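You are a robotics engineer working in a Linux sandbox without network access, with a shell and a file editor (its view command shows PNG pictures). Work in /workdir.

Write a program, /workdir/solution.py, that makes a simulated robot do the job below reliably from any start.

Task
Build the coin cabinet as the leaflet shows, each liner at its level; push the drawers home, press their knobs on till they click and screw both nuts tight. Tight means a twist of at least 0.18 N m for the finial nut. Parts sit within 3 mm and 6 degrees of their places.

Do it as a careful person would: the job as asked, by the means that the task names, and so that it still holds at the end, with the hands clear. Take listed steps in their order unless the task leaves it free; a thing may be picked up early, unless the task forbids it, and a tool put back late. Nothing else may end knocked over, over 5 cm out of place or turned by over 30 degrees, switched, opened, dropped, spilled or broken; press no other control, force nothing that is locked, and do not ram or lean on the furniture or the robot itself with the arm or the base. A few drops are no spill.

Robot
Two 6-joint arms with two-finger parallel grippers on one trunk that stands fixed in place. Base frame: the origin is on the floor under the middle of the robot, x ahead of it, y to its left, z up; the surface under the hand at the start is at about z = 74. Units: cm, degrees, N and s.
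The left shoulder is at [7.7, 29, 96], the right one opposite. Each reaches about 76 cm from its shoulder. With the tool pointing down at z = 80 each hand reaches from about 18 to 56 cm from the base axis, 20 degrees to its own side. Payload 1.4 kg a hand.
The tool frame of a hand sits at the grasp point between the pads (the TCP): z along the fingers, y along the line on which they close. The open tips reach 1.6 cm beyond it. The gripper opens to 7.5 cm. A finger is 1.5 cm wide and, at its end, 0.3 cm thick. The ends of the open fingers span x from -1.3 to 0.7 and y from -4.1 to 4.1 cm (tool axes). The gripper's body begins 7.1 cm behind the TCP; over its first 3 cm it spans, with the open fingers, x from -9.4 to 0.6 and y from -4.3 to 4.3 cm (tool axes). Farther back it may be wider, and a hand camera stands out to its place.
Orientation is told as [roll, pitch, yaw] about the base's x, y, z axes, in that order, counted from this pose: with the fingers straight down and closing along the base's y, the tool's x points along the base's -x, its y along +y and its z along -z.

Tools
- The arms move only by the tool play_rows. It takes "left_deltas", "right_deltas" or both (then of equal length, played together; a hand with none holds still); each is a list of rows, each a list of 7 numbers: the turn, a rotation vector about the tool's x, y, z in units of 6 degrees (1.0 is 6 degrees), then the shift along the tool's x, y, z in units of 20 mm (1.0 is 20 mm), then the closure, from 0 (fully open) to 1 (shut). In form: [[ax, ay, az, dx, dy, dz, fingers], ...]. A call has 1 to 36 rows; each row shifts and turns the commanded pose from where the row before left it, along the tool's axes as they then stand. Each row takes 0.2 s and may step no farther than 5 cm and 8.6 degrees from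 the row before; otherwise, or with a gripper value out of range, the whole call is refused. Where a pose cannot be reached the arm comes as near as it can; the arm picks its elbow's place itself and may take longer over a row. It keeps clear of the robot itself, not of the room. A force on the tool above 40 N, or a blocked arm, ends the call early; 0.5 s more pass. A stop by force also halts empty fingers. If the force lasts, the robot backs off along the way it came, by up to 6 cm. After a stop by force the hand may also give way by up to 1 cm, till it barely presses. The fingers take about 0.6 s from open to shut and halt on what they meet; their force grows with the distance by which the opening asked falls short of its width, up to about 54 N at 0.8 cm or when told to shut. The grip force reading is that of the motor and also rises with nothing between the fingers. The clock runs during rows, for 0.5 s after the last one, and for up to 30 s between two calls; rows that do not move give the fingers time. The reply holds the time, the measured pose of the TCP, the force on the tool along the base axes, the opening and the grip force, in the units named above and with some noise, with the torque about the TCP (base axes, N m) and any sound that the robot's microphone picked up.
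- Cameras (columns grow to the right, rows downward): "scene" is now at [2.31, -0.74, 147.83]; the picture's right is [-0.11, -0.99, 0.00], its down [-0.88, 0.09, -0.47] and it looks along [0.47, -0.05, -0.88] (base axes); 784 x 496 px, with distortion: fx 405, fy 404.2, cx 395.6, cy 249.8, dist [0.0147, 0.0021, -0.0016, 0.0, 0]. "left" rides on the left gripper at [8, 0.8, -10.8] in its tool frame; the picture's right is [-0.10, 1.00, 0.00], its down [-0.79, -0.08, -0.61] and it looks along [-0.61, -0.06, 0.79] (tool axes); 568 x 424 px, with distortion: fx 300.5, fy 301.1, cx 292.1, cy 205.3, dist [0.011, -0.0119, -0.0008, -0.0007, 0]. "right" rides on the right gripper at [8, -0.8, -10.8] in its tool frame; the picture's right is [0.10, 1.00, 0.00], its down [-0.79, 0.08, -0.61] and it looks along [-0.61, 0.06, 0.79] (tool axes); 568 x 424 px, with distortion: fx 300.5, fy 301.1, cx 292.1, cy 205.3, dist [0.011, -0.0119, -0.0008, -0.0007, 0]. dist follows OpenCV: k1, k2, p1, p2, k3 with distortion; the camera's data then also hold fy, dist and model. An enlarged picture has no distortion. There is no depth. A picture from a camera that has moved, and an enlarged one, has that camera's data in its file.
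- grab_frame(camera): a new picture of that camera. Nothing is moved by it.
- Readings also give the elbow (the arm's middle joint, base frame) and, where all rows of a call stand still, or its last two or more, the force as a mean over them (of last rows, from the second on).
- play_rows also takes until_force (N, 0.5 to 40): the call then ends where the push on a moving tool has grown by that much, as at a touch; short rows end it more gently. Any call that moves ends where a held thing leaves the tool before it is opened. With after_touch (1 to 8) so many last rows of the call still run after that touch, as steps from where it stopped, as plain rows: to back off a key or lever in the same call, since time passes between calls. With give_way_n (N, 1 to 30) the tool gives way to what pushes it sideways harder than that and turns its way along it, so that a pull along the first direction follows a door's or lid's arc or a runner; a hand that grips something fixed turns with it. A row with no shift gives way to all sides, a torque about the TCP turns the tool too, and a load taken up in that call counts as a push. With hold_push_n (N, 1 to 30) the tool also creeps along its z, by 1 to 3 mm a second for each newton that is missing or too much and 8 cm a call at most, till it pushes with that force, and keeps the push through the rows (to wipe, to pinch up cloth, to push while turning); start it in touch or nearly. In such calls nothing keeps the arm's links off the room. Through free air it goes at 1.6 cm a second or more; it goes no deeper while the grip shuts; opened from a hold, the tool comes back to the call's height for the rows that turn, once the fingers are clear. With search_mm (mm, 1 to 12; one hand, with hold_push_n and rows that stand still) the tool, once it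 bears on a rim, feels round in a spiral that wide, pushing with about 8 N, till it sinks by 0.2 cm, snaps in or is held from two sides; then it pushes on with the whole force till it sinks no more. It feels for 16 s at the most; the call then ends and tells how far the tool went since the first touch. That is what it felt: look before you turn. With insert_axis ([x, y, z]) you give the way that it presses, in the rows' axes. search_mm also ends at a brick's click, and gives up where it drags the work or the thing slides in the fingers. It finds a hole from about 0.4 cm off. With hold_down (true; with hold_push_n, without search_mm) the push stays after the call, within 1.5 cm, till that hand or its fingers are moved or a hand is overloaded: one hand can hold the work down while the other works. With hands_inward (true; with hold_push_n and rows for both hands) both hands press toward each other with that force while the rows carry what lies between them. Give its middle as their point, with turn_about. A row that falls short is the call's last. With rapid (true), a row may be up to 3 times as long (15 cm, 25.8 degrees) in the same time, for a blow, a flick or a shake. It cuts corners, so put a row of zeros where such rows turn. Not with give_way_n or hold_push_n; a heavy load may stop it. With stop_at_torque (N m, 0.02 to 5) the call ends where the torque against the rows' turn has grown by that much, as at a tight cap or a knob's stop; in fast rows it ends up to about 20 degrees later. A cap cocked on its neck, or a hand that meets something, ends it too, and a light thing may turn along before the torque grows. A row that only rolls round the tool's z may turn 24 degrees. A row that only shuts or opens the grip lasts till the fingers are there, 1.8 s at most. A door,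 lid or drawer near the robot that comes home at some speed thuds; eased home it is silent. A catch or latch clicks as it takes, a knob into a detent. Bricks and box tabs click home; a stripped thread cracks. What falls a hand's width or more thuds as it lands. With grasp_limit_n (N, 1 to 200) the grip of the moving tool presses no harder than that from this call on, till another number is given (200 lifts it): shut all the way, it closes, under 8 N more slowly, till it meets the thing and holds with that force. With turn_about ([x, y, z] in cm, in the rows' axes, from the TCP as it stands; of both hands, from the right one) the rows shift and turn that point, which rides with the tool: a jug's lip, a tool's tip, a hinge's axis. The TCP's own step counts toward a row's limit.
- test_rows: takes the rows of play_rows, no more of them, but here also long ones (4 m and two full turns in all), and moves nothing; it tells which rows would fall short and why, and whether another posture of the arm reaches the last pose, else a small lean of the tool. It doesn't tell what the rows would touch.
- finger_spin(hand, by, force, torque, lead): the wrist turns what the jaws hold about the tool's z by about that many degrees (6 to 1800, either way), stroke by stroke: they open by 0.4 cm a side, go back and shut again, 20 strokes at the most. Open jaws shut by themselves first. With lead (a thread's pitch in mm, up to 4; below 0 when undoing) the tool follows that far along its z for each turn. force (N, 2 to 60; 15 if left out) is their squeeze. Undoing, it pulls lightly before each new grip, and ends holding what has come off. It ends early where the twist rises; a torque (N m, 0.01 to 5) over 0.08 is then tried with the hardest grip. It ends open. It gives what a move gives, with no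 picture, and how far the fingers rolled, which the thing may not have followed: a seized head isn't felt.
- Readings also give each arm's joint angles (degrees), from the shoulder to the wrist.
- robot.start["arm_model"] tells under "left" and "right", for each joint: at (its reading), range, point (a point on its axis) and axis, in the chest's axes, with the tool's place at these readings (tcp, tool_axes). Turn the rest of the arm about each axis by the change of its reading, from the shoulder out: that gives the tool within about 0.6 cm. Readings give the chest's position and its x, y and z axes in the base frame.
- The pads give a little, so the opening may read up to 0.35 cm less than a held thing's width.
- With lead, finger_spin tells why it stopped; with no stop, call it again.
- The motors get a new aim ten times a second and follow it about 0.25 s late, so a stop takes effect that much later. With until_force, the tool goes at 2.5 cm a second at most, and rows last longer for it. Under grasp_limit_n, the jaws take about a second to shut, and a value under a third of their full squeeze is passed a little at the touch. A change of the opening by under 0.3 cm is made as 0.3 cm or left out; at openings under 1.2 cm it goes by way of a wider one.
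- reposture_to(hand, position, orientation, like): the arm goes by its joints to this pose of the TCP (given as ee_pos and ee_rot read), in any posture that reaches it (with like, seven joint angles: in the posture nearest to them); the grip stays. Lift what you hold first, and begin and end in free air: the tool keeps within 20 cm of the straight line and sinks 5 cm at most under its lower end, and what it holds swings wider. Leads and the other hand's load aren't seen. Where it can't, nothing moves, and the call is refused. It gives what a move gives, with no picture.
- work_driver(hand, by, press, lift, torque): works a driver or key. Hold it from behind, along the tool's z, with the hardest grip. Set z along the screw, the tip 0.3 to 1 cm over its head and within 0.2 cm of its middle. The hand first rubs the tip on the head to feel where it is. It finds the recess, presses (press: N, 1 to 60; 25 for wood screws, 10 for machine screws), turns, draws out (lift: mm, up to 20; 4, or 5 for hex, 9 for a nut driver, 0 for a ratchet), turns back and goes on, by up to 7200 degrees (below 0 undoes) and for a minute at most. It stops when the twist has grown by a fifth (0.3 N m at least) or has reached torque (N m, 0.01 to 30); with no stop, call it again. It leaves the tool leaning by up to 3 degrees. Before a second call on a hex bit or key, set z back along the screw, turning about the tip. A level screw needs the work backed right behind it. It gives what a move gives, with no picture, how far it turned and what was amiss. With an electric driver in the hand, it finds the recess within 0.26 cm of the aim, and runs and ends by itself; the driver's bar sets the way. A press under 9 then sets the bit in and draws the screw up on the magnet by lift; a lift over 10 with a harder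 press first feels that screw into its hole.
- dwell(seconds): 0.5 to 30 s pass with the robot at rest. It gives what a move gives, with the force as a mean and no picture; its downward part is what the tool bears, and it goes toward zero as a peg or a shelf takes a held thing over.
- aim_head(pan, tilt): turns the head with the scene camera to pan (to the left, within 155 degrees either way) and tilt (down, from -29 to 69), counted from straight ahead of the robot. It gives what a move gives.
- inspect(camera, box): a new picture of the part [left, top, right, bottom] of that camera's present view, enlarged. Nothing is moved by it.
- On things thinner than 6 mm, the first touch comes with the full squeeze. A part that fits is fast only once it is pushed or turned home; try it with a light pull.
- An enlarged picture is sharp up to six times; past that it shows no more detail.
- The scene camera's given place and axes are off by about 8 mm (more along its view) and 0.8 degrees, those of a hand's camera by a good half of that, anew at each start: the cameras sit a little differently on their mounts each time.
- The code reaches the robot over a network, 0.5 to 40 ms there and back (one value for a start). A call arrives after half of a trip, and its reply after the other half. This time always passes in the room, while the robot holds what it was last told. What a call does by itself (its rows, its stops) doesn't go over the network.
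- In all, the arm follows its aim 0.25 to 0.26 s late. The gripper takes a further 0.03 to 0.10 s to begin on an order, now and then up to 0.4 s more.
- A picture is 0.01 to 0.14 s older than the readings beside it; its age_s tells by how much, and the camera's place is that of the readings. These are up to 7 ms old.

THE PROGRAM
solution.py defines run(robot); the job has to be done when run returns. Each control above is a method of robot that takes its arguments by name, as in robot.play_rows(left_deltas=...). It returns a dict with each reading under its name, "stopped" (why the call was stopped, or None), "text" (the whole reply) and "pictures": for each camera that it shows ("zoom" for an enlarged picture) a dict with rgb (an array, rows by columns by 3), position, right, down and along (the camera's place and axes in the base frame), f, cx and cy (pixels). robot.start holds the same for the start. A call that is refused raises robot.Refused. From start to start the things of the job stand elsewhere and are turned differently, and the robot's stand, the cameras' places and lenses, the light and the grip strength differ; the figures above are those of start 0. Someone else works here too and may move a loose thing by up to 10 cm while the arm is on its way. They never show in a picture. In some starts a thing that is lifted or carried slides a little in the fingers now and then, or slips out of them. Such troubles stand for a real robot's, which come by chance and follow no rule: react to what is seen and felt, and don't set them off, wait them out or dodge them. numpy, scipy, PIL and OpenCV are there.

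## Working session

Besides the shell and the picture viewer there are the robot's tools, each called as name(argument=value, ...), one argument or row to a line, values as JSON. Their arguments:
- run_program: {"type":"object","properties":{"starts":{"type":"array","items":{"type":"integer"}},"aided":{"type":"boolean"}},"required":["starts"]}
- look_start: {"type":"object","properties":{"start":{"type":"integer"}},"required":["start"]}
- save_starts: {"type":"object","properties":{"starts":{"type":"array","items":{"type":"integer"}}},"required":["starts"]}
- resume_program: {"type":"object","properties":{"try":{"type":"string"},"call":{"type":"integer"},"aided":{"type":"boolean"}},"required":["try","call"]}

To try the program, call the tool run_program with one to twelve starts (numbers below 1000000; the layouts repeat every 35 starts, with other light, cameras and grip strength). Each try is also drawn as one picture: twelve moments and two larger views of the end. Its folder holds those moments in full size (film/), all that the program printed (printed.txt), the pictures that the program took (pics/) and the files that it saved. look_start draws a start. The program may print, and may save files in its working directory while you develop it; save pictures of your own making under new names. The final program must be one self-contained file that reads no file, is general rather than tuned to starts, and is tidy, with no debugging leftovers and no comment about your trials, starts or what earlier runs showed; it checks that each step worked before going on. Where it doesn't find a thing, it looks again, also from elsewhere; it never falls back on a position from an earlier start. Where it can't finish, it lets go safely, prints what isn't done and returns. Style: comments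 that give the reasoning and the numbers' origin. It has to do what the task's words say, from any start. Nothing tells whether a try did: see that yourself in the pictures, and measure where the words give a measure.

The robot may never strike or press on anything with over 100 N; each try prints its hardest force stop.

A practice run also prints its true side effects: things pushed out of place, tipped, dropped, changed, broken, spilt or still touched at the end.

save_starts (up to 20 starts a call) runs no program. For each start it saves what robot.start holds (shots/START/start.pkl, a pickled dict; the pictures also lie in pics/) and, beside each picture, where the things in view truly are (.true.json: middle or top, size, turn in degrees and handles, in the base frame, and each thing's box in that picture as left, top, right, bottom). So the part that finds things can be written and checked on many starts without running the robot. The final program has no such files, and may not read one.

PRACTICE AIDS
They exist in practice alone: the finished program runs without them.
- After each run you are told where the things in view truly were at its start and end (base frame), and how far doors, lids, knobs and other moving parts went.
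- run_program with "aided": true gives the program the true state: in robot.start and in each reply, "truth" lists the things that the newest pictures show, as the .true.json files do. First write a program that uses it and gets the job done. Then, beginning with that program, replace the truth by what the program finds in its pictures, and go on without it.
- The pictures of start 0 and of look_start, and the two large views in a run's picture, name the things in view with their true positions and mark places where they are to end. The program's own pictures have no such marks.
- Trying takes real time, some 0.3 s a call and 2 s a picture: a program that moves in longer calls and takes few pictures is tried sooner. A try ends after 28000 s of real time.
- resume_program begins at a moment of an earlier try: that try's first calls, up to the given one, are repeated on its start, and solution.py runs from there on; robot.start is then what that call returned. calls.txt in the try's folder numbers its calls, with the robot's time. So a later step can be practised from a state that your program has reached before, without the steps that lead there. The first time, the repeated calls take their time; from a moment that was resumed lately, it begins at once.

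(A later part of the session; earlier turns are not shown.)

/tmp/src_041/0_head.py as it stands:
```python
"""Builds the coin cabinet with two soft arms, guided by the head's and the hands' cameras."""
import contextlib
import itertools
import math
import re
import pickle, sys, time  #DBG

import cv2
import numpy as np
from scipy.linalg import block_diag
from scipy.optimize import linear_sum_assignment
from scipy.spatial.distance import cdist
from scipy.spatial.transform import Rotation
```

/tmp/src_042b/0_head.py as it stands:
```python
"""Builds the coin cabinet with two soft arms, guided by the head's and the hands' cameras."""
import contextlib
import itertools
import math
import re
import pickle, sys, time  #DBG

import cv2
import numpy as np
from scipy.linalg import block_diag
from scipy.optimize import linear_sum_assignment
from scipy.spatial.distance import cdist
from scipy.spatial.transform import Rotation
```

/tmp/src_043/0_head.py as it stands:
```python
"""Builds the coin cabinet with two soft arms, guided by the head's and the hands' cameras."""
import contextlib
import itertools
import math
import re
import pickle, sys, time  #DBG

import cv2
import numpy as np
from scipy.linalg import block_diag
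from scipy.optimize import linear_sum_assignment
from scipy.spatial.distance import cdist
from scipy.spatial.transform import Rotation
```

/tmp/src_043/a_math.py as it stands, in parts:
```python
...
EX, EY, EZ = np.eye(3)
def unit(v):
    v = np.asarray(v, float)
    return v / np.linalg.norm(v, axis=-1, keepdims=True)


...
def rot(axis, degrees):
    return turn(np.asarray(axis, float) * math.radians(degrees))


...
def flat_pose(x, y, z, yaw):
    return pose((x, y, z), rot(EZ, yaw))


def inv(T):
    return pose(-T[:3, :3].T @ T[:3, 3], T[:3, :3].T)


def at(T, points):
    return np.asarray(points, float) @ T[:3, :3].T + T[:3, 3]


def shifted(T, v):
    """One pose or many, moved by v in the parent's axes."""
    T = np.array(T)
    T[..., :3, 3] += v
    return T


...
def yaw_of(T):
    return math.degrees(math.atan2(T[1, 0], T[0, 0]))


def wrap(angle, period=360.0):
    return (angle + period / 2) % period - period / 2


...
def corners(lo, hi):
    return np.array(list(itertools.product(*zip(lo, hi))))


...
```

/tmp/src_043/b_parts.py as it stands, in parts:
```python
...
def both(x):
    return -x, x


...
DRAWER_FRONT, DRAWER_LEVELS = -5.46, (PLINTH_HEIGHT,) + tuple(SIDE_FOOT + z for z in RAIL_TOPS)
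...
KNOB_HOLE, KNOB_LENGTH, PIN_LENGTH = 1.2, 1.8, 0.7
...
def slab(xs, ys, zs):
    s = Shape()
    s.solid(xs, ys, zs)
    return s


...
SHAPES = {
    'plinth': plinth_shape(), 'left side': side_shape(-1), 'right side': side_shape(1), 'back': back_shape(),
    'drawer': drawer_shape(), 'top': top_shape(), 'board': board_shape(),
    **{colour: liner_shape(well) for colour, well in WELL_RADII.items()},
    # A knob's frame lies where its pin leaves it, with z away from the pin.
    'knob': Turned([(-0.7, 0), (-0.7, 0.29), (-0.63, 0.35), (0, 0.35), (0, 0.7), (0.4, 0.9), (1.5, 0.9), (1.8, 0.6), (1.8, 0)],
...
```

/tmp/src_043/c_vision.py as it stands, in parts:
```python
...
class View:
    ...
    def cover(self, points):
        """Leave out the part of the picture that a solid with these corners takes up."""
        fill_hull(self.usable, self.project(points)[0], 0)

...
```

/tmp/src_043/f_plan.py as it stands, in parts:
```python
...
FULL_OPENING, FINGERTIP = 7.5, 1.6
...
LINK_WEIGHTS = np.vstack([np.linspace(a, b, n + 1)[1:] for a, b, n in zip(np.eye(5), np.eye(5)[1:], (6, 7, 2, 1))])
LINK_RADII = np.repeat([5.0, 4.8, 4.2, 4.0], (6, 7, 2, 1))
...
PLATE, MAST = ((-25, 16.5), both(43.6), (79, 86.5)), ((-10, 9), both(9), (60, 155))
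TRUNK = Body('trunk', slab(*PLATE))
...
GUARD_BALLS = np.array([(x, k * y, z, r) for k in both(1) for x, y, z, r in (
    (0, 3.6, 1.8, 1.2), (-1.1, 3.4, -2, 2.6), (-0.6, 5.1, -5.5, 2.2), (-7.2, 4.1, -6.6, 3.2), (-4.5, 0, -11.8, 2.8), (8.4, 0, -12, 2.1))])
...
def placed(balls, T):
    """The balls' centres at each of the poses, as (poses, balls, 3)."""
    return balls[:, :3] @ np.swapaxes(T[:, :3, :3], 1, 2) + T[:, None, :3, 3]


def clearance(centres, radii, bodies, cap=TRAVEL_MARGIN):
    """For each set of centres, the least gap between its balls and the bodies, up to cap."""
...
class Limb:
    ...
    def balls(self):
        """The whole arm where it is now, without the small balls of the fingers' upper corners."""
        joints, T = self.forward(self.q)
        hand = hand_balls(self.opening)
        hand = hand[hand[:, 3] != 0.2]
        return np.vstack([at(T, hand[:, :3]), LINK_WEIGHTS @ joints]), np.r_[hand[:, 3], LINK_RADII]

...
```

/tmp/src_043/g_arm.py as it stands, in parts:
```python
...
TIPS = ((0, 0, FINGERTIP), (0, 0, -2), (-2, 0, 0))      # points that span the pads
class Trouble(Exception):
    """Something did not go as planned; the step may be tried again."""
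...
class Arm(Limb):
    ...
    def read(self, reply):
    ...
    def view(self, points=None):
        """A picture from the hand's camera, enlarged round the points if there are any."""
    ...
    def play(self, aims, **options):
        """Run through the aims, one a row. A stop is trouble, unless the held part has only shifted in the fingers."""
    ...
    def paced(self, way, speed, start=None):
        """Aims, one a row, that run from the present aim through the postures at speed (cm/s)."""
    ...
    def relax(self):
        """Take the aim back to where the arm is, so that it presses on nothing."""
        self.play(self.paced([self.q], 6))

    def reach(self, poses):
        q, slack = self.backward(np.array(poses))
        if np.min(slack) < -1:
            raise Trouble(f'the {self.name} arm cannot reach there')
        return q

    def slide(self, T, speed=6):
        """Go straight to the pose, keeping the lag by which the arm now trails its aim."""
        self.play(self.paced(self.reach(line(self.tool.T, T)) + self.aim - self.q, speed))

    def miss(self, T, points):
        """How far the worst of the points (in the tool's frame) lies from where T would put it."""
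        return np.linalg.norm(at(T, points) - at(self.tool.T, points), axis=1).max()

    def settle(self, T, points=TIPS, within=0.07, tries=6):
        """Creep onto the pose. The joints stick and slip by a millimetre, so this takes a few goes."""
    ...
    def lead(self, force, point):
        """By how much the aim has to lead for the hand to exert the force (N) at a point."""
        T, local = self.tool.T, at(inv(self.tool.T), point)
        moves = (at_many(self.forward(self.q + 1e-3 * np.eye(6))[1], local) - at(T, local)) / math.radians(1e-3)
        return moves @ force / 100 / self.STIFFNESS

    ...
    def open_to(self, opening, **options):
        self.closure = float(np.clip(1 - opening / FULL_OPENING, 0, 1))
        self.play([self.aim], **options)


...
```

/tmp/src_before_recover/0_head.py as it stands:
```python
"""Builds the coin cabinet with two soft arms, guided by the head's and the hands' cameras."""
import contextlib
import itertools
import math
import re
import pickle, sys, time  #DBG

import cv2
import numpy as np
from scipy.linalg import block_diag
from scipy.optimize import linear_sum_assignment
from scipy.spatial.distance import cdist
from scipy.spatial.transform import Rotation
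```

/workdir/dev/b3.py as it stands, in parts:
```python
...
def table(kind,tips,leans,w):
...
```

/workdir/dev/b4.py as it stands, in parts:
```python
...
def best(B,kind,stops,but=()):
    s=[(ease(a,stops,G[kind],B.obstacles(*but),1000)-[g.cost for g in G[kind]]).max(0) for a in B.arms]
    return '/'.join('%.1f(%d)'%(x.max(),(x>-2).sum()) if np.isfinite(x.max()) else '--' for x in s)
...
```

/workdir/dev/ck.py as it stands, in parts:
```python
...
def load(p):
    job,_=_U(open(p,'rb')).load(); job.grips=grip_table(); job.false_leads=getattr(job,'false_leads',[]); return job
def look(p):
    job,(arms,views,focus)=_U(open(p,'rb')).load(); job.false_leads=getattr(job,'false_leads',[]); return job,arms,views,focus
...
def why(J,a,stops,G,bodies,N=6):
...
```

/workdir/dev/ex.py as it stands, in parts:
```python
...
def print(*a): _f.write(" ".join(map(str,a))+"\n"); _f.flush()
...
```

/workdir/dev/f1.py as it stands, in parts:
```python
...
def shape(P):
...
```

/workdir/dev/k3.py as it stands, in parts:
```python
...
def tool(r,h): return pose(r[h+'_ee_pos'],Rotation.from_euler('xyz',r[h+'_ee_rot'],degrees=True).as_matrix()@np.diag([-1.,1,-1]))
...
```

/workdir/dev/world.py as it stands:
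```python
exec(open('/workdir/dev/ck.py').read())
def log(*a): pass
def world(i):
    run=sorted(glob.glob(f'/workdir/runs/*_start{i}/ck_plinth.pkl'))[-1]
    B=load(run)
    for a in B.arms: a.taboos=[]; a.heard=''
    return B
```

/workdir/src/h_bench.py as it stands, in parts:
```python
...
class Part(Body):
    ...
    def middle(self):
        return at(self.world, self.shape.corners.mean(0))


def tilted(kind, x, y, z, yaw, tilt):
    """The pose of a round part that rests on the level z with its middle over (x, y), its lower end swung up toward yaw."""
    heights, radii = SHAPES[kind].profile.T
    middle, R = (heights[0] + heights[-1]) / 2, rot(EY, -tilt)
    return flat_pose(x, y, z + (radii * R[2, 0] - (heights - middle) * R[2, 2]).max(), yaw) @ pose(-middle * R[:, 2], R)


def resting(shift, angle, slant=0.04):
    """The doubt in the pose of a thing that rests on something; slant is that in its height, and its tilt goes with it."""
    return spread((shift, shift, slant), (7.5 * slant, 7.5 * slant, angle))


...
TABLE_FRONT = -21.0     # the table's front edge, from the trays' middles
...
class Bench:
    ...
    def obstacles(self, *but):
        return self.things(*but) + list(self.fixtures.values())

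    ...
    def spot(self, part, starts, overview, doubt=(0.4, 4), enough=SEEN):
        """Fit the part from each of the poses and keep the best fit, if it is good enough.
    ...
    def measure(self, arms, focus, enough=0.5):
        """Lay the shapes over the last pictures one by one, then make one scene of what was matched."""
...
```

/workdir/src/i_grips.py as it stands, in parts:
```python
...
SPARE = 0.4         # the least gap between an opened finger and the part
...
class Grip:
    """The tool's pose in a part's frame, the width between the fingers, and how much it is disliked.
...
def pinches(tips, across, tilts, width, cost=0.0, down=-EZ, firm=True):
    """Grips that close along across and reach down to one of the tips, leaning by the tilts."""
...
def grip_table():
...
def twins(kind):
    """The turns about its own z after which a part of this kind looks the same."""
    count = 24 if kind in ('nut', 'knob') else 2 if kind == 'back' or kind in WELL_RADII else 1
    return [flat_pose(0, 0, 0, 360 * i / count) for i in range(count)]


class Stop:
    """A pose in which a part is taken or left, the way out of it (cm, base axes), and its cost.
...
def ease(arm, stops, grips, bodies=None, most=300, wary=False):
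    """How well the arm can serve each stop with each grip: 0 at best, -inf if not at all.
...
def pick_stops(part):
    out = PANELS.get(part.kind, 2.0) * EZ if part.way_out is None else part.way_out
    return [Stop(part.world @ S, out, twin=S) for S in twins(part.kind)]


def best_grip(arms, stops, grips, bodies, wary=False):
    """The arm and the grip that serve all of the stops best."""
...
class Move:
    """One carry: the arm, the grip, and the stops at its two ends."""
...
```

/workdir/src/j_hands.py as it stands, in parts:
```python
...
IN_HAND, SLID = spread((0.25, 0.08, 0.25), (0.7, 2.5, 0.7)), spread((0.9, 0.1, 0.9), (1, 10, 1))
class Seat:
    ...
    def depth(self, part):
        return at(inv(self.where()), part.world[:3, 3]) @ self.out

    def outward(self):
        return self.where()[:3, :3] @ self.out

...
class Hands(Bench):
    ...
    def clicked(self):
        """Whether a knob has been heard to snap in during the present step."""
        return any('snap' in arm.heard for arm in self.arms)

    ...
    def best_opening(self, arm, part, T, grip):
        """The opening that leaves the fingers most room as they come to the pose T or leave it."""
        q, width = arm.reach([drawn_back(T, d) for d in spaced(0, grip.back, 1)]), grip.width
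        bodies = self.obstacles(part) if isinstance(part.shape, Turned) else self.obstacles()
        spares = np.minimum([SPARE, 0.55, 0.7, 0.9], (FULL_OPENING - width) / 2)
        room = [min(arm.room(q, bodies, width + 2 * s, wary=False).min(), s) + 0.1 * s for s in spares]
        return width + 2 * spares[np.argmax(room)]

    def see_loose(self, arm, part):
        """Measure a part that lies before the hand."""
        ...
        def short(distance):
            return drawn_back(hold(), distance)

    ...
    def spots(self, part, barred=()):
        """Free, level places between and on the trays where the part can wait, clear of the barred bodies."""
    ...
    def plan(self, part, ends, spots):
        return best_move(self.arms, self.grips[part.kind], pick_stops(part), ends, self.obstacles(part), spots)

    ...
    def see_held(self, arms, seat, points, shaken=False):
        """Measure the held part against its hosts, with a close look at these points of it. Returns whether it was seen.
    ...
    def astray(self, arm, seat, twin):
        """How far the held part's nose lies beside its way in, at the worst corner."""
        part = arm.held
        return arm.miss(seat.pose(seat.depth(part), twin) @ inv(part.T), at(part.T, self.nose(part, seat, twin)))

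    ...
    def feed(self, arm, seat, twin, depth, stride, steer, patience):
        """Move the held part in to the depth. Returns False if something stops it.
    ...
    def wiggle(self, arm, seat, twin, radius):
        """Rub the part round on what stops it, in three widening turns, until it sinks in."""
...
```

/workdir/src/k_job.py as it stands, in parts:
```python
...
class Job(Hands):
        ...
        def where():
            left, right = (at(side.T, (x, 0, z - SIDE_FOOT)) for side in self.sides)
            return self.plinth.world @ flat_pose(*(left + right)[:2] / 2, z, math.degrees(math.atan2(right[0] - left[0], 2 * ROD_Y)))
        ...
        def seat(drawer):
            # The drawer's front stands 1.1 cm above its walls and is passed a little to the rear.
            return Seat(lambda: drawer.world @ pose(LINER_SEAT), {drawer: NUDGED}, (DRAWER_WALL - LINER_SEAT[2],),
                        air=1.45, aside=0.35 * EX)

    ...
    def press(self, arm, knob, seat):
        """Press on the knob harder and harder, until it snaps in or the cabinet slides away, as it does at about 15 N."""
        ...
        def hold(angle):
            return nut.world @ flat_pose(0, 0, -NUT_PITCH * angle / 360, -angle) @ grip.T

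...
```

View /workdir/v/a.jpg

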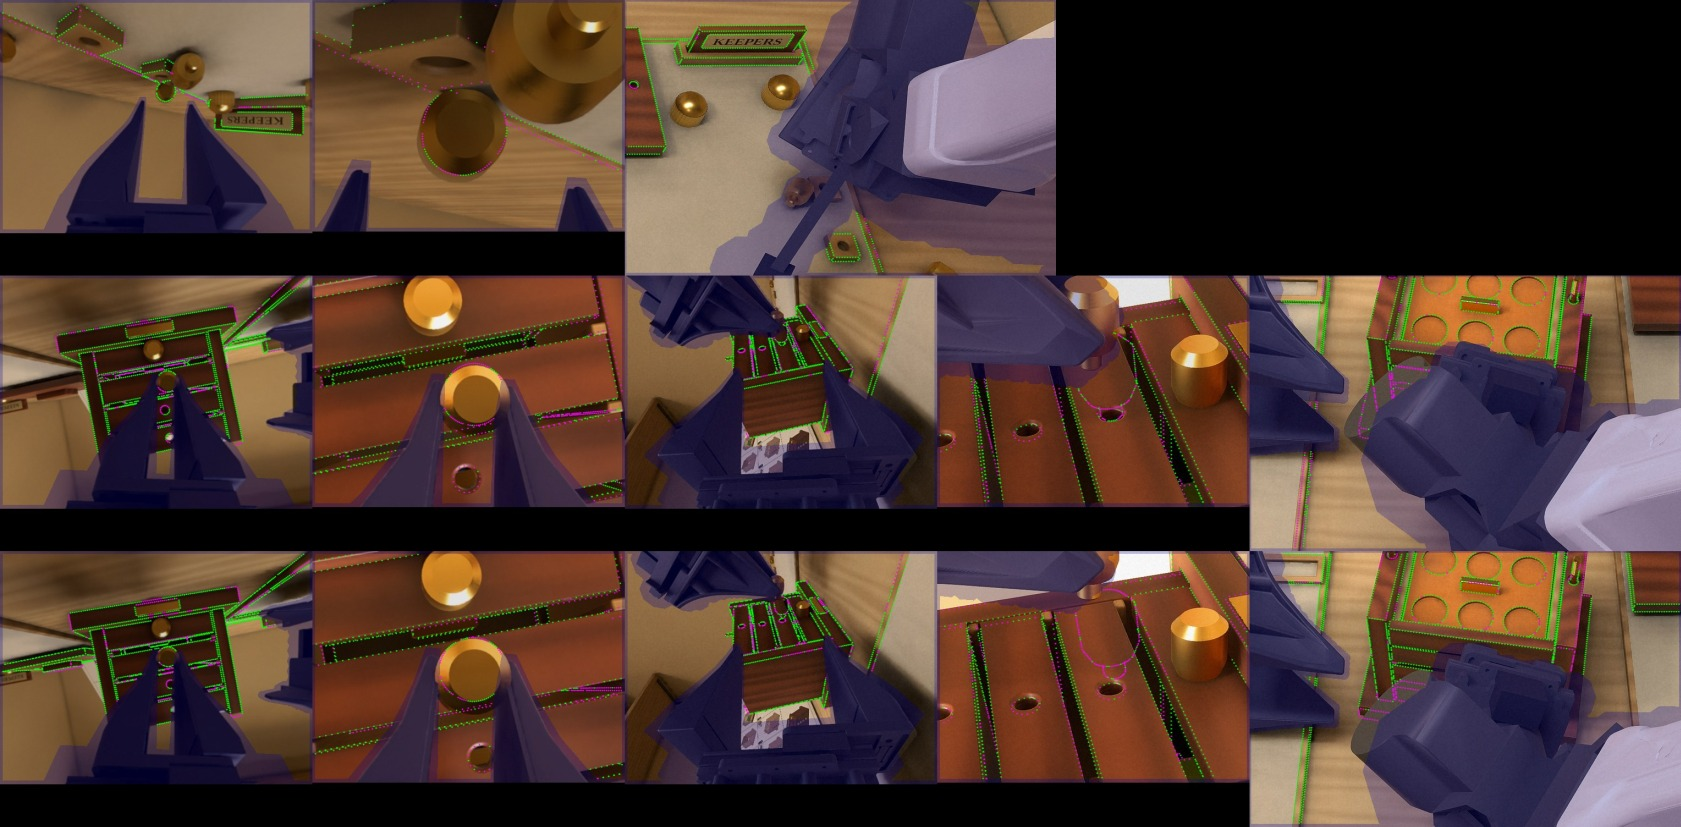

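```bash
cd /workdir; cp -r src /tmp/src_045; dev/pa <<'E'
@@ e_
<<<<
np.array([12.0, -64.0]), (720, 1280), 0.1, 4
====
np.array([12.0, -72.0]), (720, 1360), 0.1, 4
>>>>
@@ f_
<<<<
        room = np.minimum(clearance(centres, radii, bodies), clearance(placed(GUARD_BALLS, T), GUARD_BALLS[:, 3] + self.shyness, [TRUNK]))
====
        # The wrist is bulkier sideways than its balls, which matters only beside the wall.
        room = np.min([clearance(centres, radii, bodies), clearance(placed(GUARD_BALLS, T), GUARD_BALLS[:, 3] + self.shyness, [TRUNK]),
                       clearance(LINK_WEIGHTS @ joints, LINK_RADII + 2.5, [b for b in bodies if b.name == 'wall'])], 0)
>>>>
@@ h_
<<<<
        view.cover(corners((0, -44, PLATE[2][1]), (PLATE[0][1] + 0.3, 44, PLATE[2][1])))
====
        view.cover(corners((0, -44, PLATE[2][1]), (PLATE[0][1] - 0.3, 44, PLATE[2][1])))
>>>>
<<<<
                self.spot(part, [p.T for p in probes[:5] if p.name == best.name and p.merit > best.merit - 0.04], overview, (0.05, 4), 0.4)
====
                if not self.spot(part, [best.T], overview, (0.05, 4), 0.92):
                    self.spot(part, [p.T for p in probes[:5] if p.name == best.name and p.merit > best.merit - 0.04], overview, (0.05, 4), 0.4)
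>>>>
<<<<
        """Remember where the trays belong. The wall is 34.5 cm to the right of the right one's middle;
        it gets 2.5 cm more, since the wrist is bulkier sideways than its balls."""
====
        """Remember where the trays belong. The wall is 34.5 cm to the right of the right one's middle."""
>>>>
<<<<
slab(both(70), (-60, -32), (0, 100)), right)
====
slab(both(70), (-60, -34.5), (0, 100)), right)
>>>>
@@ i_
<<<<
        # One that lies in a tight place may be taken barely below its middle or by its two ends,
        # and one that stands on its head from the side of its pin.
====
        # One that lies in a tight place may be taken barely below its middle or by its two ends,
        # and one that stands on its head from the side of its pin. At the wall, only a lean of
        # about 38 degrees keeps the camera off the wall and the hand's heel off the table.
>>>>
<<<<
        + pinches([(-0.3, 0, 0.9)], EY, (45, 55), 1.8, 1.5, -EX, False),
====
        + pinches([(-0.3, y, 0.55) for y in (-0.4, 0, 0.4)], EZ, both(8), 2.5, 2.5, -EX, False)
        + pinches([(-0.3, 0, 0.9)], EY, (45, 55), 1.8, 1.5, -EX, False),
>>>>
<<<<
    take = {arm: ease(arm, starts, grips, bodies) - dislike for arm in arms}
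====
    take = {arm: ease(arm, starts, grips, bodies, 700) - dislike for arm in arms}
>>>>
<<<<
        # As a last resort a finger may brush against something.
        least = np.where([grips[k].firm for k in j], 0.05, -0.2)
====
        least = np.array([grips[k].least_room for k in j])
>>>>
<<<<
        self.T, self.width, self.cost, self.back, self.firm = T, width, cost, back, firm
====
        self.T, self.width, self.cost, self.back, self.firm = T, width, cost, back, firm
        # As a last resort a finger may brush against something.
        self.least_room = 0.05 if firm else -0.2
>>>>
@@ j_
<<<<
        for x, y in itertools.product(np.arange(-16, 17, 4), np.arange(-56, 41, 4)):
====
        # A flat part may jut a little over the table's edge; a round one keeps away from it.
        edge = TABLE_FRONT + (2.5 if isinstance(part.shape, Turned) else -2)
        for x, y in itertools.product((-18, *range(-16, 17, 4)), range(-56, 41, 4)):
>>>>
<<<<
at(inv(frame), outline)[:, 0].min() > TABLE_FRONT + 0.5:
====
at(inv(frame), outline)[:, 0].min() > edge:
>>>>
<<<<
        focus = {part: resting(0.3, 2.5, 0.4 if aslant else 0.06)}
        if not (isinstance(part.shape, Turned) and part.parent is None):
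            seen = self.look([arm], focus, around, around if isinstance(part.shape, Turned) else None)
            part.doubted = not seen
        # Half of a small round outline finds some edge in any attitude, so a fit that is less than good has to beat the others.
        elif not (seen := self.look([arm], focus, around, around, 0.78)):
====
        doubt = resting(0.3, 2.5, 0.4 if aslant else 0.06)
        if not (isinstance(part.shape, Turned) and part.parent is None):
            seen = self.look([arm], {part: doubt}, around, around if isinstance(part.shape, Turned) else None)
            part.doubted = not seen
        # Half of a small round outline finds some edge in any attitude, so a fit that is less than good has to beat the others.
        elif not (seen := self.look([arm], {part: across_sight(doubt, part.middle - arm.camera.world[:3, 3])}, around, around, 0.78)):
>>>>
<<<<
class Seat:
====
def across_sight(doubt, sight):
    """The doubt with little left of it along a level line of sight, where only the apparent size of a thing would tell."""
    sight = np.r_[unit(sight), 0, 0, 0]
    keep = np.eye(6) - np.clip(1 - 2 * abs(sight[2]), 0, 0.8) * np.outer(sight, sight)
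    return keep @ doubt @ keep


class Seat:
>>>>
<<<<
        for _ in range(3):
            self.see_loose(arm, part)
…
                break
        arm.slide(short(0.4))
====
        for _ in range(3):
            self.see_loose(arm, part)
            far = arm.miss(short(grip.back), TIPS) > 0.8
            arm.settle(short(grip.back), within=0.2, tries=2)
            if not far:
                break
        # A knob that is nudged rolls far, so the room is judged again from close by.
        if part.kind == 'knob' and arm.room(arm.reach([short(1), hold()]), self.obstacles(part), grip.width + 2 * SPARE,
                                            wary=False).min() < grip.least_room - 0.1:
            raise Trouble(f'there is no room for that grip on the {part.name}')
        if abs(opening - (better := self.best_opening(arm, part, hold(), grip))) > 0.3:
            arm.open_to(better)
        arm.slide(short(0.4))
>>>>
<<<<
        if self.look(arms, {**(wide if shaken else seat.hosts), part: IN_HAND}, around, around if isinstance(part.shape, Turned) else None):
            return True
        # The part may have swivelled about the middle of the pads.
        before, pivot = part.T, np.array([-0.4, 0, 0.8])
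        for angle in (0, 20, -20, 40, -40):
====
        hosts, before, pivot = wide if shaken else seat.hosts, part.T, np.array([-0.4, 0, 0.8])
        if self.look(arms, {**hosts, part: IN_HAND}, around, around if isinstance(part.shape, Turned) else None):
            # A knob that is seen clear of the pads has been taken for something behind it.
            if part.kind != 'knob' or at(part.T, [(0, 0, 0.4), (0, 0, 1.5)])[:, 2].min() < FINGERTIP:
                return True
            part.T = before
            return self.measure(arms, {**hosts, part: IN_HAND / 25}, 0.3)
        # The part may have swivelled about the middle of the pads.
        for angle in (0, 20, -20, 40, -40):
>>>>
<<<<
            if self.feed(arm, seat, twin, beyond, 0.17, steer, 0.3 if radius == 0.6 else 0.4):
====
            if self.feed(arm, seat, twin, beyond, 0.17, steer, 0.3 if radius == 0.6 else 0.4) or self.clicked():
>>>>
@@ k_
<<<<
        for x, y in itertools.product((-6, 18), (-14, 14, -40, 40)):
            point = at(self.between, (x, y, 0))
            arm = self.left if y > 0 else self.right
====
        places = [(x, y, 0) for y in (-53, -34, -14, 14, 40) for x in (-14, 2, 18)]
        # A part that has been seen before is first looked for near that place.
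        if len(wanted) == 1:
            places.sort(key=lambda place: np.linalg.norm(at(self.between, place) - wanted[0].middle))
        for place in places:
            point, arm = at(self.between, place), self.left if place[1] > 0 else self.right
>>>>
<<<<
                log('looked around', x, y, 
====
                log('looked around', place, 
>>>>
<<<<
max(scores.values(), default=-9) < -2:
====
max(scores.values(), default=-9) < -1:
>>>>
<<<<
            arm = arms[0]
            if not self.clicked():
                # The drawer and the grip give
…
            if self.clicked():
                knob.move_to
====
            arm = arms[0]
            for radius in (0.6, 0.9, None):
                if self.clicked():
                    break
                # The drawer and the grip give, so a pin beside the hole feels much like one in it.
                self.see_held(arms, seat, knob.shape.corners)
                log('  pin: depth %.2f astray %.2f' % (seat.depth(knob), self.astray(arm, seat, stop.twin)), 'drawer out %.2f' % (DRAWER_FRONT - drawer.T[0, 3]))  #DBG
                if (ajar := DRAWER_FRONT - drawer.T[0, 3]) > 0.3:
                    arm.slide(shifted(arm.tool.T, -ajar * seat.outward()), 3)
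                    drawer.T = shifted(drawer.T, ajar * EX)
                if seat.depth(knob) < 0.55 * PIN_LENGTH:
                    self.press(arm, knob, seat)
                    break
                if radius is None or self.astray(arm, seat, stop.twin) > 0.7:
                    break
                self.wiggle(arm, seat, stop.twin, radius)
                self.feed(arm, seat, stop.twin, -0.6, 0.17, 0.3, 0.2)
            if self.clicked():
                knob.move_to
>>>>
<<<<
        """Press on the knob harder and harder, until it snaps in or the cabinet slides away, as it does at about 15 N."""
…
        # A pin that has found its hole has 0.4 cm to go at most.
        self.plinth.T = shifted(self.plinth.T, max(0, (arm.tool.T[:3, 3] - start) @ inward - 0.4) * inward * (1, 1, 0))
====
        """Press on the knob, 2 N harder at each step, until it snaps in or the cabinet slides away, as it does at about 12 N."""
        point, start, inward, gone = knob.middle, arm.tool.T, -seat.outward(), 0
        for i in range(10):
            if self.clicked() or gone > 0.9:
                break
            # The joints' friction would lead the push aside, so the hand is steered back onto the pin's axis.
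            aim = arm.aim + arm.lead(2 * inward, point) + 0.7 * (arm.reach(shifted(start, gone * inward)) - arm.q)
            # A pin that has caught on the rim comes free when it is rubbed round.
            rub = [arm.lead(2 * rot(inward, angle) @ EZ, point) for angle in range(0, 360, 60)] * (i > 2)
            arm.play(arm.paced(aim + np.array([*rub, np.zeros(6)]), 3))
            gone = (arm.tool.T - start)[:3, 3] @ inward
            log('  press', 2 * i + 2, (arm.tool.T - start)[:3, 3] @ seat.where()[:3, :3], arm.force, arm.heard)  #DBG
        arm.relax()
        # The pin's last stretch and the give of the wrist make up 0.6 cm at most.
        self.plinth.T = shifted(self.plinth.T, max(0, gone - 0.6) * inward * (1, 1, 0))
>>>>
@@ dev/prelude.py
<<<<
(-60, -32)
====
(-60, -34.5)
>>>>
@@ dev/ck.py
<<<<
job.grips=grip_table(); job.false_leads
====
job.grips=grip_table(); 'wall' in job.fixtures and setattr(job.fixtures['wall'],'shape',slab(both(70),(-60,-34.5),(0,100))); job.false_leads
>>>>
E
cat > dev/t18.py <<'E'
# knobs at the wall / table front
exec(open('/workdir/dev/world.py').read())
for run in sys.argv[1:]:
    J=load(f'runs/{run}/ck_knob_1.pkl')
    for a in J.arms: a.taboos=[]; a.heard=''
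    rt=J.homes[J.trays['right tray']]; k=J.knobs[0]; print(run,rt[:2,3])
    sp=None
    for x in (-15,0,12):
        o=[]
        for yaw in range(0,360,30):
            k.T=tilted('knob',*at(rt,(x,-30,0))[:2],74,yaw,90)
            P=np.vstack([at(k.T,[(r*math.cos(a),r*math.sin(a),z) for a in np.linspace(0,6.28,16)]) for z,r in k.shape.profile])
            k.T=shifted(k.T,(-34.5-at(inv(rt),P)[:,1].min())*EY)
            s=max((ease(a,pick_stops(k),J.grips['knob'],J.obstacles(k),700)-[g.cost for g in J.grips['knob']]).max() for a in J.arms)
            o.append('%.1f'%s)
        print(' wall x',x,*o,flush=True)
E
python3 dev/t18.py 045_start23 045_start26
```

```text
FAILED 0 0 /workdir/src/k_job.py             arm = arms[0]
            if not self.clicked():
                # The drawer 
045_start23 [ 48.33 -19.4 ]
 wall x -15 -6.1 -inf -inf -inf -inf -5.1 -6.1 -inf -3.8 -inf -inf -inf
 wall x 0 -5.2 -inf -inf -inf -inf -inf -5.3 -inf -3.8 -inf -inf -inf
 wall x 12 -inf -inf -inf -inf -inf -inf -inf -inf -inf -inf -inf -inf
045_start26 [ 44.3  -34.15]
 wall x -15 -5.5 -inf -inf -inf -inf -5.3 -5.6 -inf -4.1 -inf -inf -inf
 wall x 0 -5.5 -inf -inf -inf -inf -5.3 -5.6 -inf -3.8 -inf -inf -inf
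 wall x 12 -5.8 -inf -inf -inf -inf -inf -5.9 -inf -4.0 -inf -inf -inf
```

```bash
cd /workdir; grep -n "for radius in (0.6, 0.9, None)\|2 N harder\|places = \|default=-9" src/k_job.py; cat dev/pa | head -40; python3 - <<'E'
exec(open('/workdir/dev/ck.py').read())
J=load('runs/045_start23/ck_end.pkl')
for k in J.knobs: print(k.name,k.found,k.parent and k.parent.name,at(inv(J.homes[J.trays['right tray']]),k.middle),k.world[:3,2])
for a in J.arms: a.taboos=[]; a.heard=''
k=[k for k in J.knobs if k.parent is None][0]
m=J.plan(k,J.spots(k),list); print(m and (m.arm.name,m.score))
why(J,J.right,pick_stops(k),J.grips['knob'],J.obstacles(k),3)
E
```

```text
27:        places = [(x, y, 0) for y in (-53, -34, -14, 14, 40) for x in (-14, 2, 18)]
189:            if parts[i].found and parts[i].parent is None and parts[k].found and max(scores.values(), default=-9) < -1:
227:        """Press on the knob, 2 N harder at each step, until it snaps in or the cabinet slides away, as it does at about 12 N."""
#!/usr/bin/env python3
"""patch from stdin:  @@ file / <<<< / old / ==== / new / >>>> ; in old, '…' stands for any text; an empty old appends"""
import sys,re,glob
t=sys.stdin.read(); open('/tmp/last.patch','w').write(t); f=None
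for m in re.finditer(r'^@@ (\S+)$|^<<<<\n(.*?)\n?^====\n(.*?)\n?^>>>>$',t,re.S|re.M):
    if m[1]: f=(glob.glob('/workdir/src/'+m[1]+'*') or ['/workdir/'+m[1]])[0]; continue
    s=open(f).read(); old,new=m[2],m[3]
    if not old: open(f,'w').write(s+new+'\n'); continue
    head=old.split('…')[0]
    hits=list(re.finditer('.*?'.join(map(re.escape,old.split('…'))),s,re.S))
    if len(hits)!=1 or s.count(head)!=1 and '…' in old: print('FAILED',len(hits),s.count(head),f,old[:90]); continue
    a,b=hits[0].span()
    if not new and s[a-1]=='\n' and s[b]=='\n': b+=1
    open(f,'w').write(s[:a]+new+s[b:])
knob 2 True drawer 1 [-10.47  29.38   2.86] [-0.98  0.21 -0.  ]
knob 1 True drawer 2 [-10.6   29.29   5.87] [-0.97  0.22  0.  ]
knob 4 True drawer 3 [-10.52  29.42   8.68] [-0.98  0.21  0.02]
knob 3 True None [  8.58 -33.34   0.88] [ 0.98  0.22 -0.02]
('right', np.float64(-6.105322110370861))
right joints ok 38 -0.0 room ok 1 -4.2
   -0.0 g25 z [ 0.34 -0.42 -0.84] x [-0.92 -0.34 -0.21] trunk 1.30 [-16.  63.  65.  25. -15. -38.] {'table': -0.17, 'wall': -0.19}
   -0.0 g27 z [ 0.61 -0.49 -0.62] x [-0.77 -0.54 -0.34] trunk 1.30 [-15.  55.  96. -19. -16. -50.] {'table': -0.38, 'wall': 0.19}
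   -0.0 g46 z [ 0.16 -0.77 -0.62] x [-0.15  0.6  -0.79] trunk 1.30 [-14.  62.  72.  18. -42.  50.] {'table': 0.04, 'wall': -0.43}
```

```bash
cd /workdir; dev/pa <<'E'
@@ i_
<<<<
        # and one that stands on its head from the side of its pin. At the wall, only a lean of
        # about 38 degrees keeps the camera off the wall and the hand's heel off the table.
====
        # and one that stands on its head from the side of its pin.
>>>>
<<<<
        + pinches([(-0.3, y, 0.55) for y in (-0.4, 0, 0.4)], EZ, both(8), 2.5, 2.5, -EX, False)
====
>>>>
<<<<
def hooks(kind):
====
def squeezes():
    """Last resorts for a knob that has rolled to the wall. The fingers close at any angle to it, and turn it if they
    do not hold it. Only a lean of about 38 degrees keeps the camera off the wall and the hand's heel off the table."""
    z, r = SHAPES['knob'].profile.T
    grips = []
    for angle in range(0, 180, 10):
        across = rot(EX, angle) @ EZ
        lo, hi = (z * across[2] - r * abs(across[1])).min(), (z * across[2] + r * abs(across[1])).max()
        middle = 0.95 * EZ + ((lo + hi) / 2 - 0.95 * across[2]) * across - 0.72 * EX
        tips = [middle + offset * np.cross(EX, across) for offset in (-0.5, 0, 0.5)]
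        grips += pinches(tips, across, (-38, -20, 20, 38), hi - lo, abs(wrap(angle, 90)) / 15, -EX, False)
    return grips


def hooks(kind):
>>>>
<<<<
    return [Stop(part.world @ S, out, twin=S) for S in twins(part.kind)]
====
    # A round part's turns are counted from the one in which its x is uppermost.
    first = flat_pose(0, 0, 0, math.degrees(math.atan2(part.world[2, 1], part.world[2, 0])) * isinstance(part.shape, Turned))
    return [Stop(part.world @ first @ S, out, twin=first @ S) for S in twins(part.kind)]
>>>>
<<<<
    take = {arm: ease(arm, starts, grips, bodies, 700) - dislike for arm in arms}
====
    take = {arm: ease(arm, starts, grips, bodies, 450) - dislike for arm in arms}
>>>>
@@ j_
<<<<
                    move = self.plan(part, self.spots(part), list)
                if move is None:
====
                    move = self.plan(part, self.spots(part), list)
                if move is None and part.kind == 'knob':
                    stop = pick_stops(part)[0]
                    move = Move(*best_grip(self.arms, [stop], squeezes(), self.obstacles(part)), stop, None, 0)
                if move is None:
>>>>
<<<<
        score = ease(arm, stops, [Grip(inv(arm.held.T), arm.grip.width, 0, arm.grip.back)], self.obstacles(arm.tool))[:, 0]
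====
        grip = Grip(inv(arm.held.T), arm.grip.width, 0, arm.grip.back, arm.grip.firm)
        score = ease(arm, stops, [grip], self.obstacles(arm.tool))[:, 0]
>>>>
<<<<
'to', move.end.T[:3, 3], round(yaw_of(move.end.T)))  #DBG
====
'to', move.end and (move.end.T[:3, 3], round(yaw_of(move.end.T))))  #DBG
>>>>
@@ k_
<<<<
            if not self.clicked():
                # The drawer and the grip give…
                self.press(arm, knob, seat)
====
            for radius in (0.6, 0.9, None):
                if self.clicked():
                    break
                # The drawer and the grip give, so a pin beside the hole feels much like one in it.
                self.see_held(arms, seat, knob.shape.corners)
                log('  pin: depth %.2f astray %.2f' % (seat.depth(knob), self.astray(arm, seat, stop.twin)), 'drawer out %.2f' % (DRAWER_FRONT - drawer.T[0, 3]))  #DBG
                if (ajar := DRAWER_FRONT - drawer.T[0, 3]) > 0.3:
                    arm.slide(shifted(arm.tool.T, -ajar * seat.outward()), 3)
                    drawer.T = shifted(drawer.T, ajar * EX)
                if seat.depth(knob) < 0.55 * PIN_LENGTH:
                    self.press(arm, knob, seat)
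                    break
                if radius is None or self.astray(arm, seat, stop.twin) > 0.7:
                    break
                self.wiggle(arm, seat, stop.twin, radius)
                self.feed(arm, seat, stop.twin, -0.6, 0.17, 0.3, 0.2)
>>>>
E
sed -n 196,226p src/k_job.py
cat > dev/t18.py <<'E'
# knobs at the wall / table front
exec(open('/workdir/dev/world.py').read())
for run in sys.argv[1:]:
    J=load(f'runs/{run}/ck_knob_1.pkl')
    for a in J.arms: a.taboos=[]; a.heard=''
    rt=J.homes[J.trays['right tray']]; k=J.knobs[0]; print(run,rt[:2,3]); G=squeezes()
    for x in (-15,0,12):
        o=[]
        for yaw in range(5,360,20):
            k.T=tilted('knob',*at(rt,(x,-30,0))[:2],74,yaw,90)
            P=np.vstack([at(k.T,[(r*math.cos(a),r*math.sin(a),z) for a in np.linspace(0,6.28,16)]) for z,r in k.shape.profile])
            k.T=shifted(k.T,(-34.5-at(inv(rt),P)[:,1].min())*EY)
            s=max((ease(a,pick_stops(k)[:1],G,J.obstacles(k),600)-[g.cost for g in G]).max() for a in J.arms)
            o.append('%.1f'%s)
        print(' wall x',x,*o,flush=True)
E
python3 dev/t18.py 045_start23 045_start26
```

```text
    def fit_knob(self, i):
        def finish(arms, seat, stop):
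            arm = arms[0]
            for radius in (0.6, 0.9, None):
                if self.clicked():
                    break
                # The drawer and the grip give, so a pin beside the hole feels much like one in it.
                self.see_held(arms, seat, knob.shape.corners)
                log('  pin: depth %.2f astray %.2f' % (seat.depth(knob), self.astray(arm, seat, stop.twin)), 'drawer out %.2f' % (DRAWER_FRONT - drawer.T[0, 3]))  #DBG
                if (ajar := DRAWER_FRONT - drawer.T[0, 3]) > 0.3:
                    arm.slide(shifted(arm.tool.T, -ajar * seat.outward()), 3)
                    drawer.T = shifted(drawer.T, ajar * EX)
                if seat.depth(knob) < 0.55 * PIN_LENGTH:
                    self.press(arm, knob, seat)
                    break
                if radius is None or self.astray(arm, seat, stop.twin) > 0.7:
                    break
                self.wiggle(arm, seat, stop.twin, radius)
                self.feed(arm, seat, stop.twin, -0.6, 0.17, 0.3, 0.2)
            if self.clicked():
                knob.move_to(seat.pose(0, stop.twin))
            return self.clicked()

        drawer = self.drawers[i]
        seat = Seat(lambda: drawer.world @ pose((0, 0, KNOB_HOLE), rot(EY, -90)),
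                    {self.plinth: NUDGED, drawer: SLIDING}, (PIN_LENGTH,), air=0.6)
        if not self.clicked() and self.knobs[i].parent is None:
            self.turn_cabinet(2)
        knob = self.choose(self.knobs, i, seat)
        if not self.clicked():
045_start23 [ 48.33 -19.4 ]
 wall x -15 -3.0 -4.4 -4.2 -2.9 -2.4 -3.7 -4.8 -3.3 -2.1 -3.0 -4.4 -3.5 -2.1 -2.3 -3.6 -4.1 -3.5 -3.0
 wall x 0 -2.9 -4.2 -4.2 -2.9 -2.2 -3.5 -4.8 -3.5 -2.1 -2.9 -4.2 -4.1 -2.8 -2.2 -3.5 -4.7 -3.5 -2.9
 wall x 12 -3.7 -5.0 -6.3 -5.5 -4.4 -4.6 -6.1 -6.6 -5.2 -3.7 -5.1 -6.5 -5.9 -4.4 -4.2 -5.4 -6.2 -5.0
045_start26 [ 44.3  -34.15]
 wall x -15 -inf -inf -inf -inf -inf -inf -6.1 -4.2 -4.7 -inf -7.6 -4.1 -2.7 -4.1 -4.8 -4.8 -inf -inf
 wall x 0 -inf -6.1 -5.1 -3.8 -5.4 -5.5 -5.3 -3.5 -2.7 -4.4 -5.3 -3.5 -2.2 -3.3 -4.6 -4.2 -4.0 -4.6
 wall x 12 -4.6 -5.8 -6.5 -5.1 -3.9 -5.4 -6.7 -6.0 -4.6 -4.6 -6.0 -6.6 -5.1 -3.6 -4.9 -6.3 -5.7 -4.6
```

```bash
cd /workdir; ls; wc -l src/*; cat dev/mk.sh; cat dev/final.sh; ls runs | tail -30
```

```text
dev
mm.py
mont.py
pics
runs
shots
solution.py
src
start0
v
    13 src/0_head.py
    99 src/a_math.py
   223 src/b_parts.py
   299 src/c_vision.py
    64 src/d_kin.py
   184 src/e_find.py
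   199 src/f_plan.py
   217 src/g_arm.py
   394 src/h_bench.py
   241 src/i_grips.py
   575 src/j_hands.py
   462 src/k_job.py
    21 src/y_run.py
  2991 total
#!/bin/bash
# usage: [RESUME=runs/x/ck_y.pkl] [STOP=step] [SNAPS=0] mk.sh : development build
cd /workdir
{ cat src/0_head.py; echo "RESUME='${RESUME:+/workdir/$RESUME}'; STOP='$STOP'; RESTEP='$RESTEP'; SNAPS=${SNAPS:-1}"; cat dev/prelude.py; for f in src/[a-z]*.py; do echo; echo; cat $f; done; [ -n "$EXTRA" ] && cat $EXTRA; } > solution.py
python3 -c "import ast;ast.parse(open('solution.py').read())"
#!/bin/bash
# the build without anything of the development
cd /workdir
{ cat src/0_head.py; for f in src/[a-x]*.py dev/final_run.py; do echo; echo; cat $f; done; } | grep -v '#DBG' > solution.py
python3 -c "import ast;ast.parse(open('solution.py').read())"; grep -n "log(\|dump(\|snap(" solution.py | grep -v "np.log\|math.log"; python3 -m pyflakes solution.py 2>&1 | head; wc solution.py
043_start11
043_start12
043_start13
043_start14
043_start15
043_start16
043_start17
043_start18
043_start19
043_start20
043_start21
043_start22
044_start0
044_start1
044_start3
044_start4
044_start5
044_start6
045_start23
045_start24
045_start25
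045_start26
045_start27
045_start28
045_start29
045_start30
045_start31
045_start32
045_start33
045_start34
```

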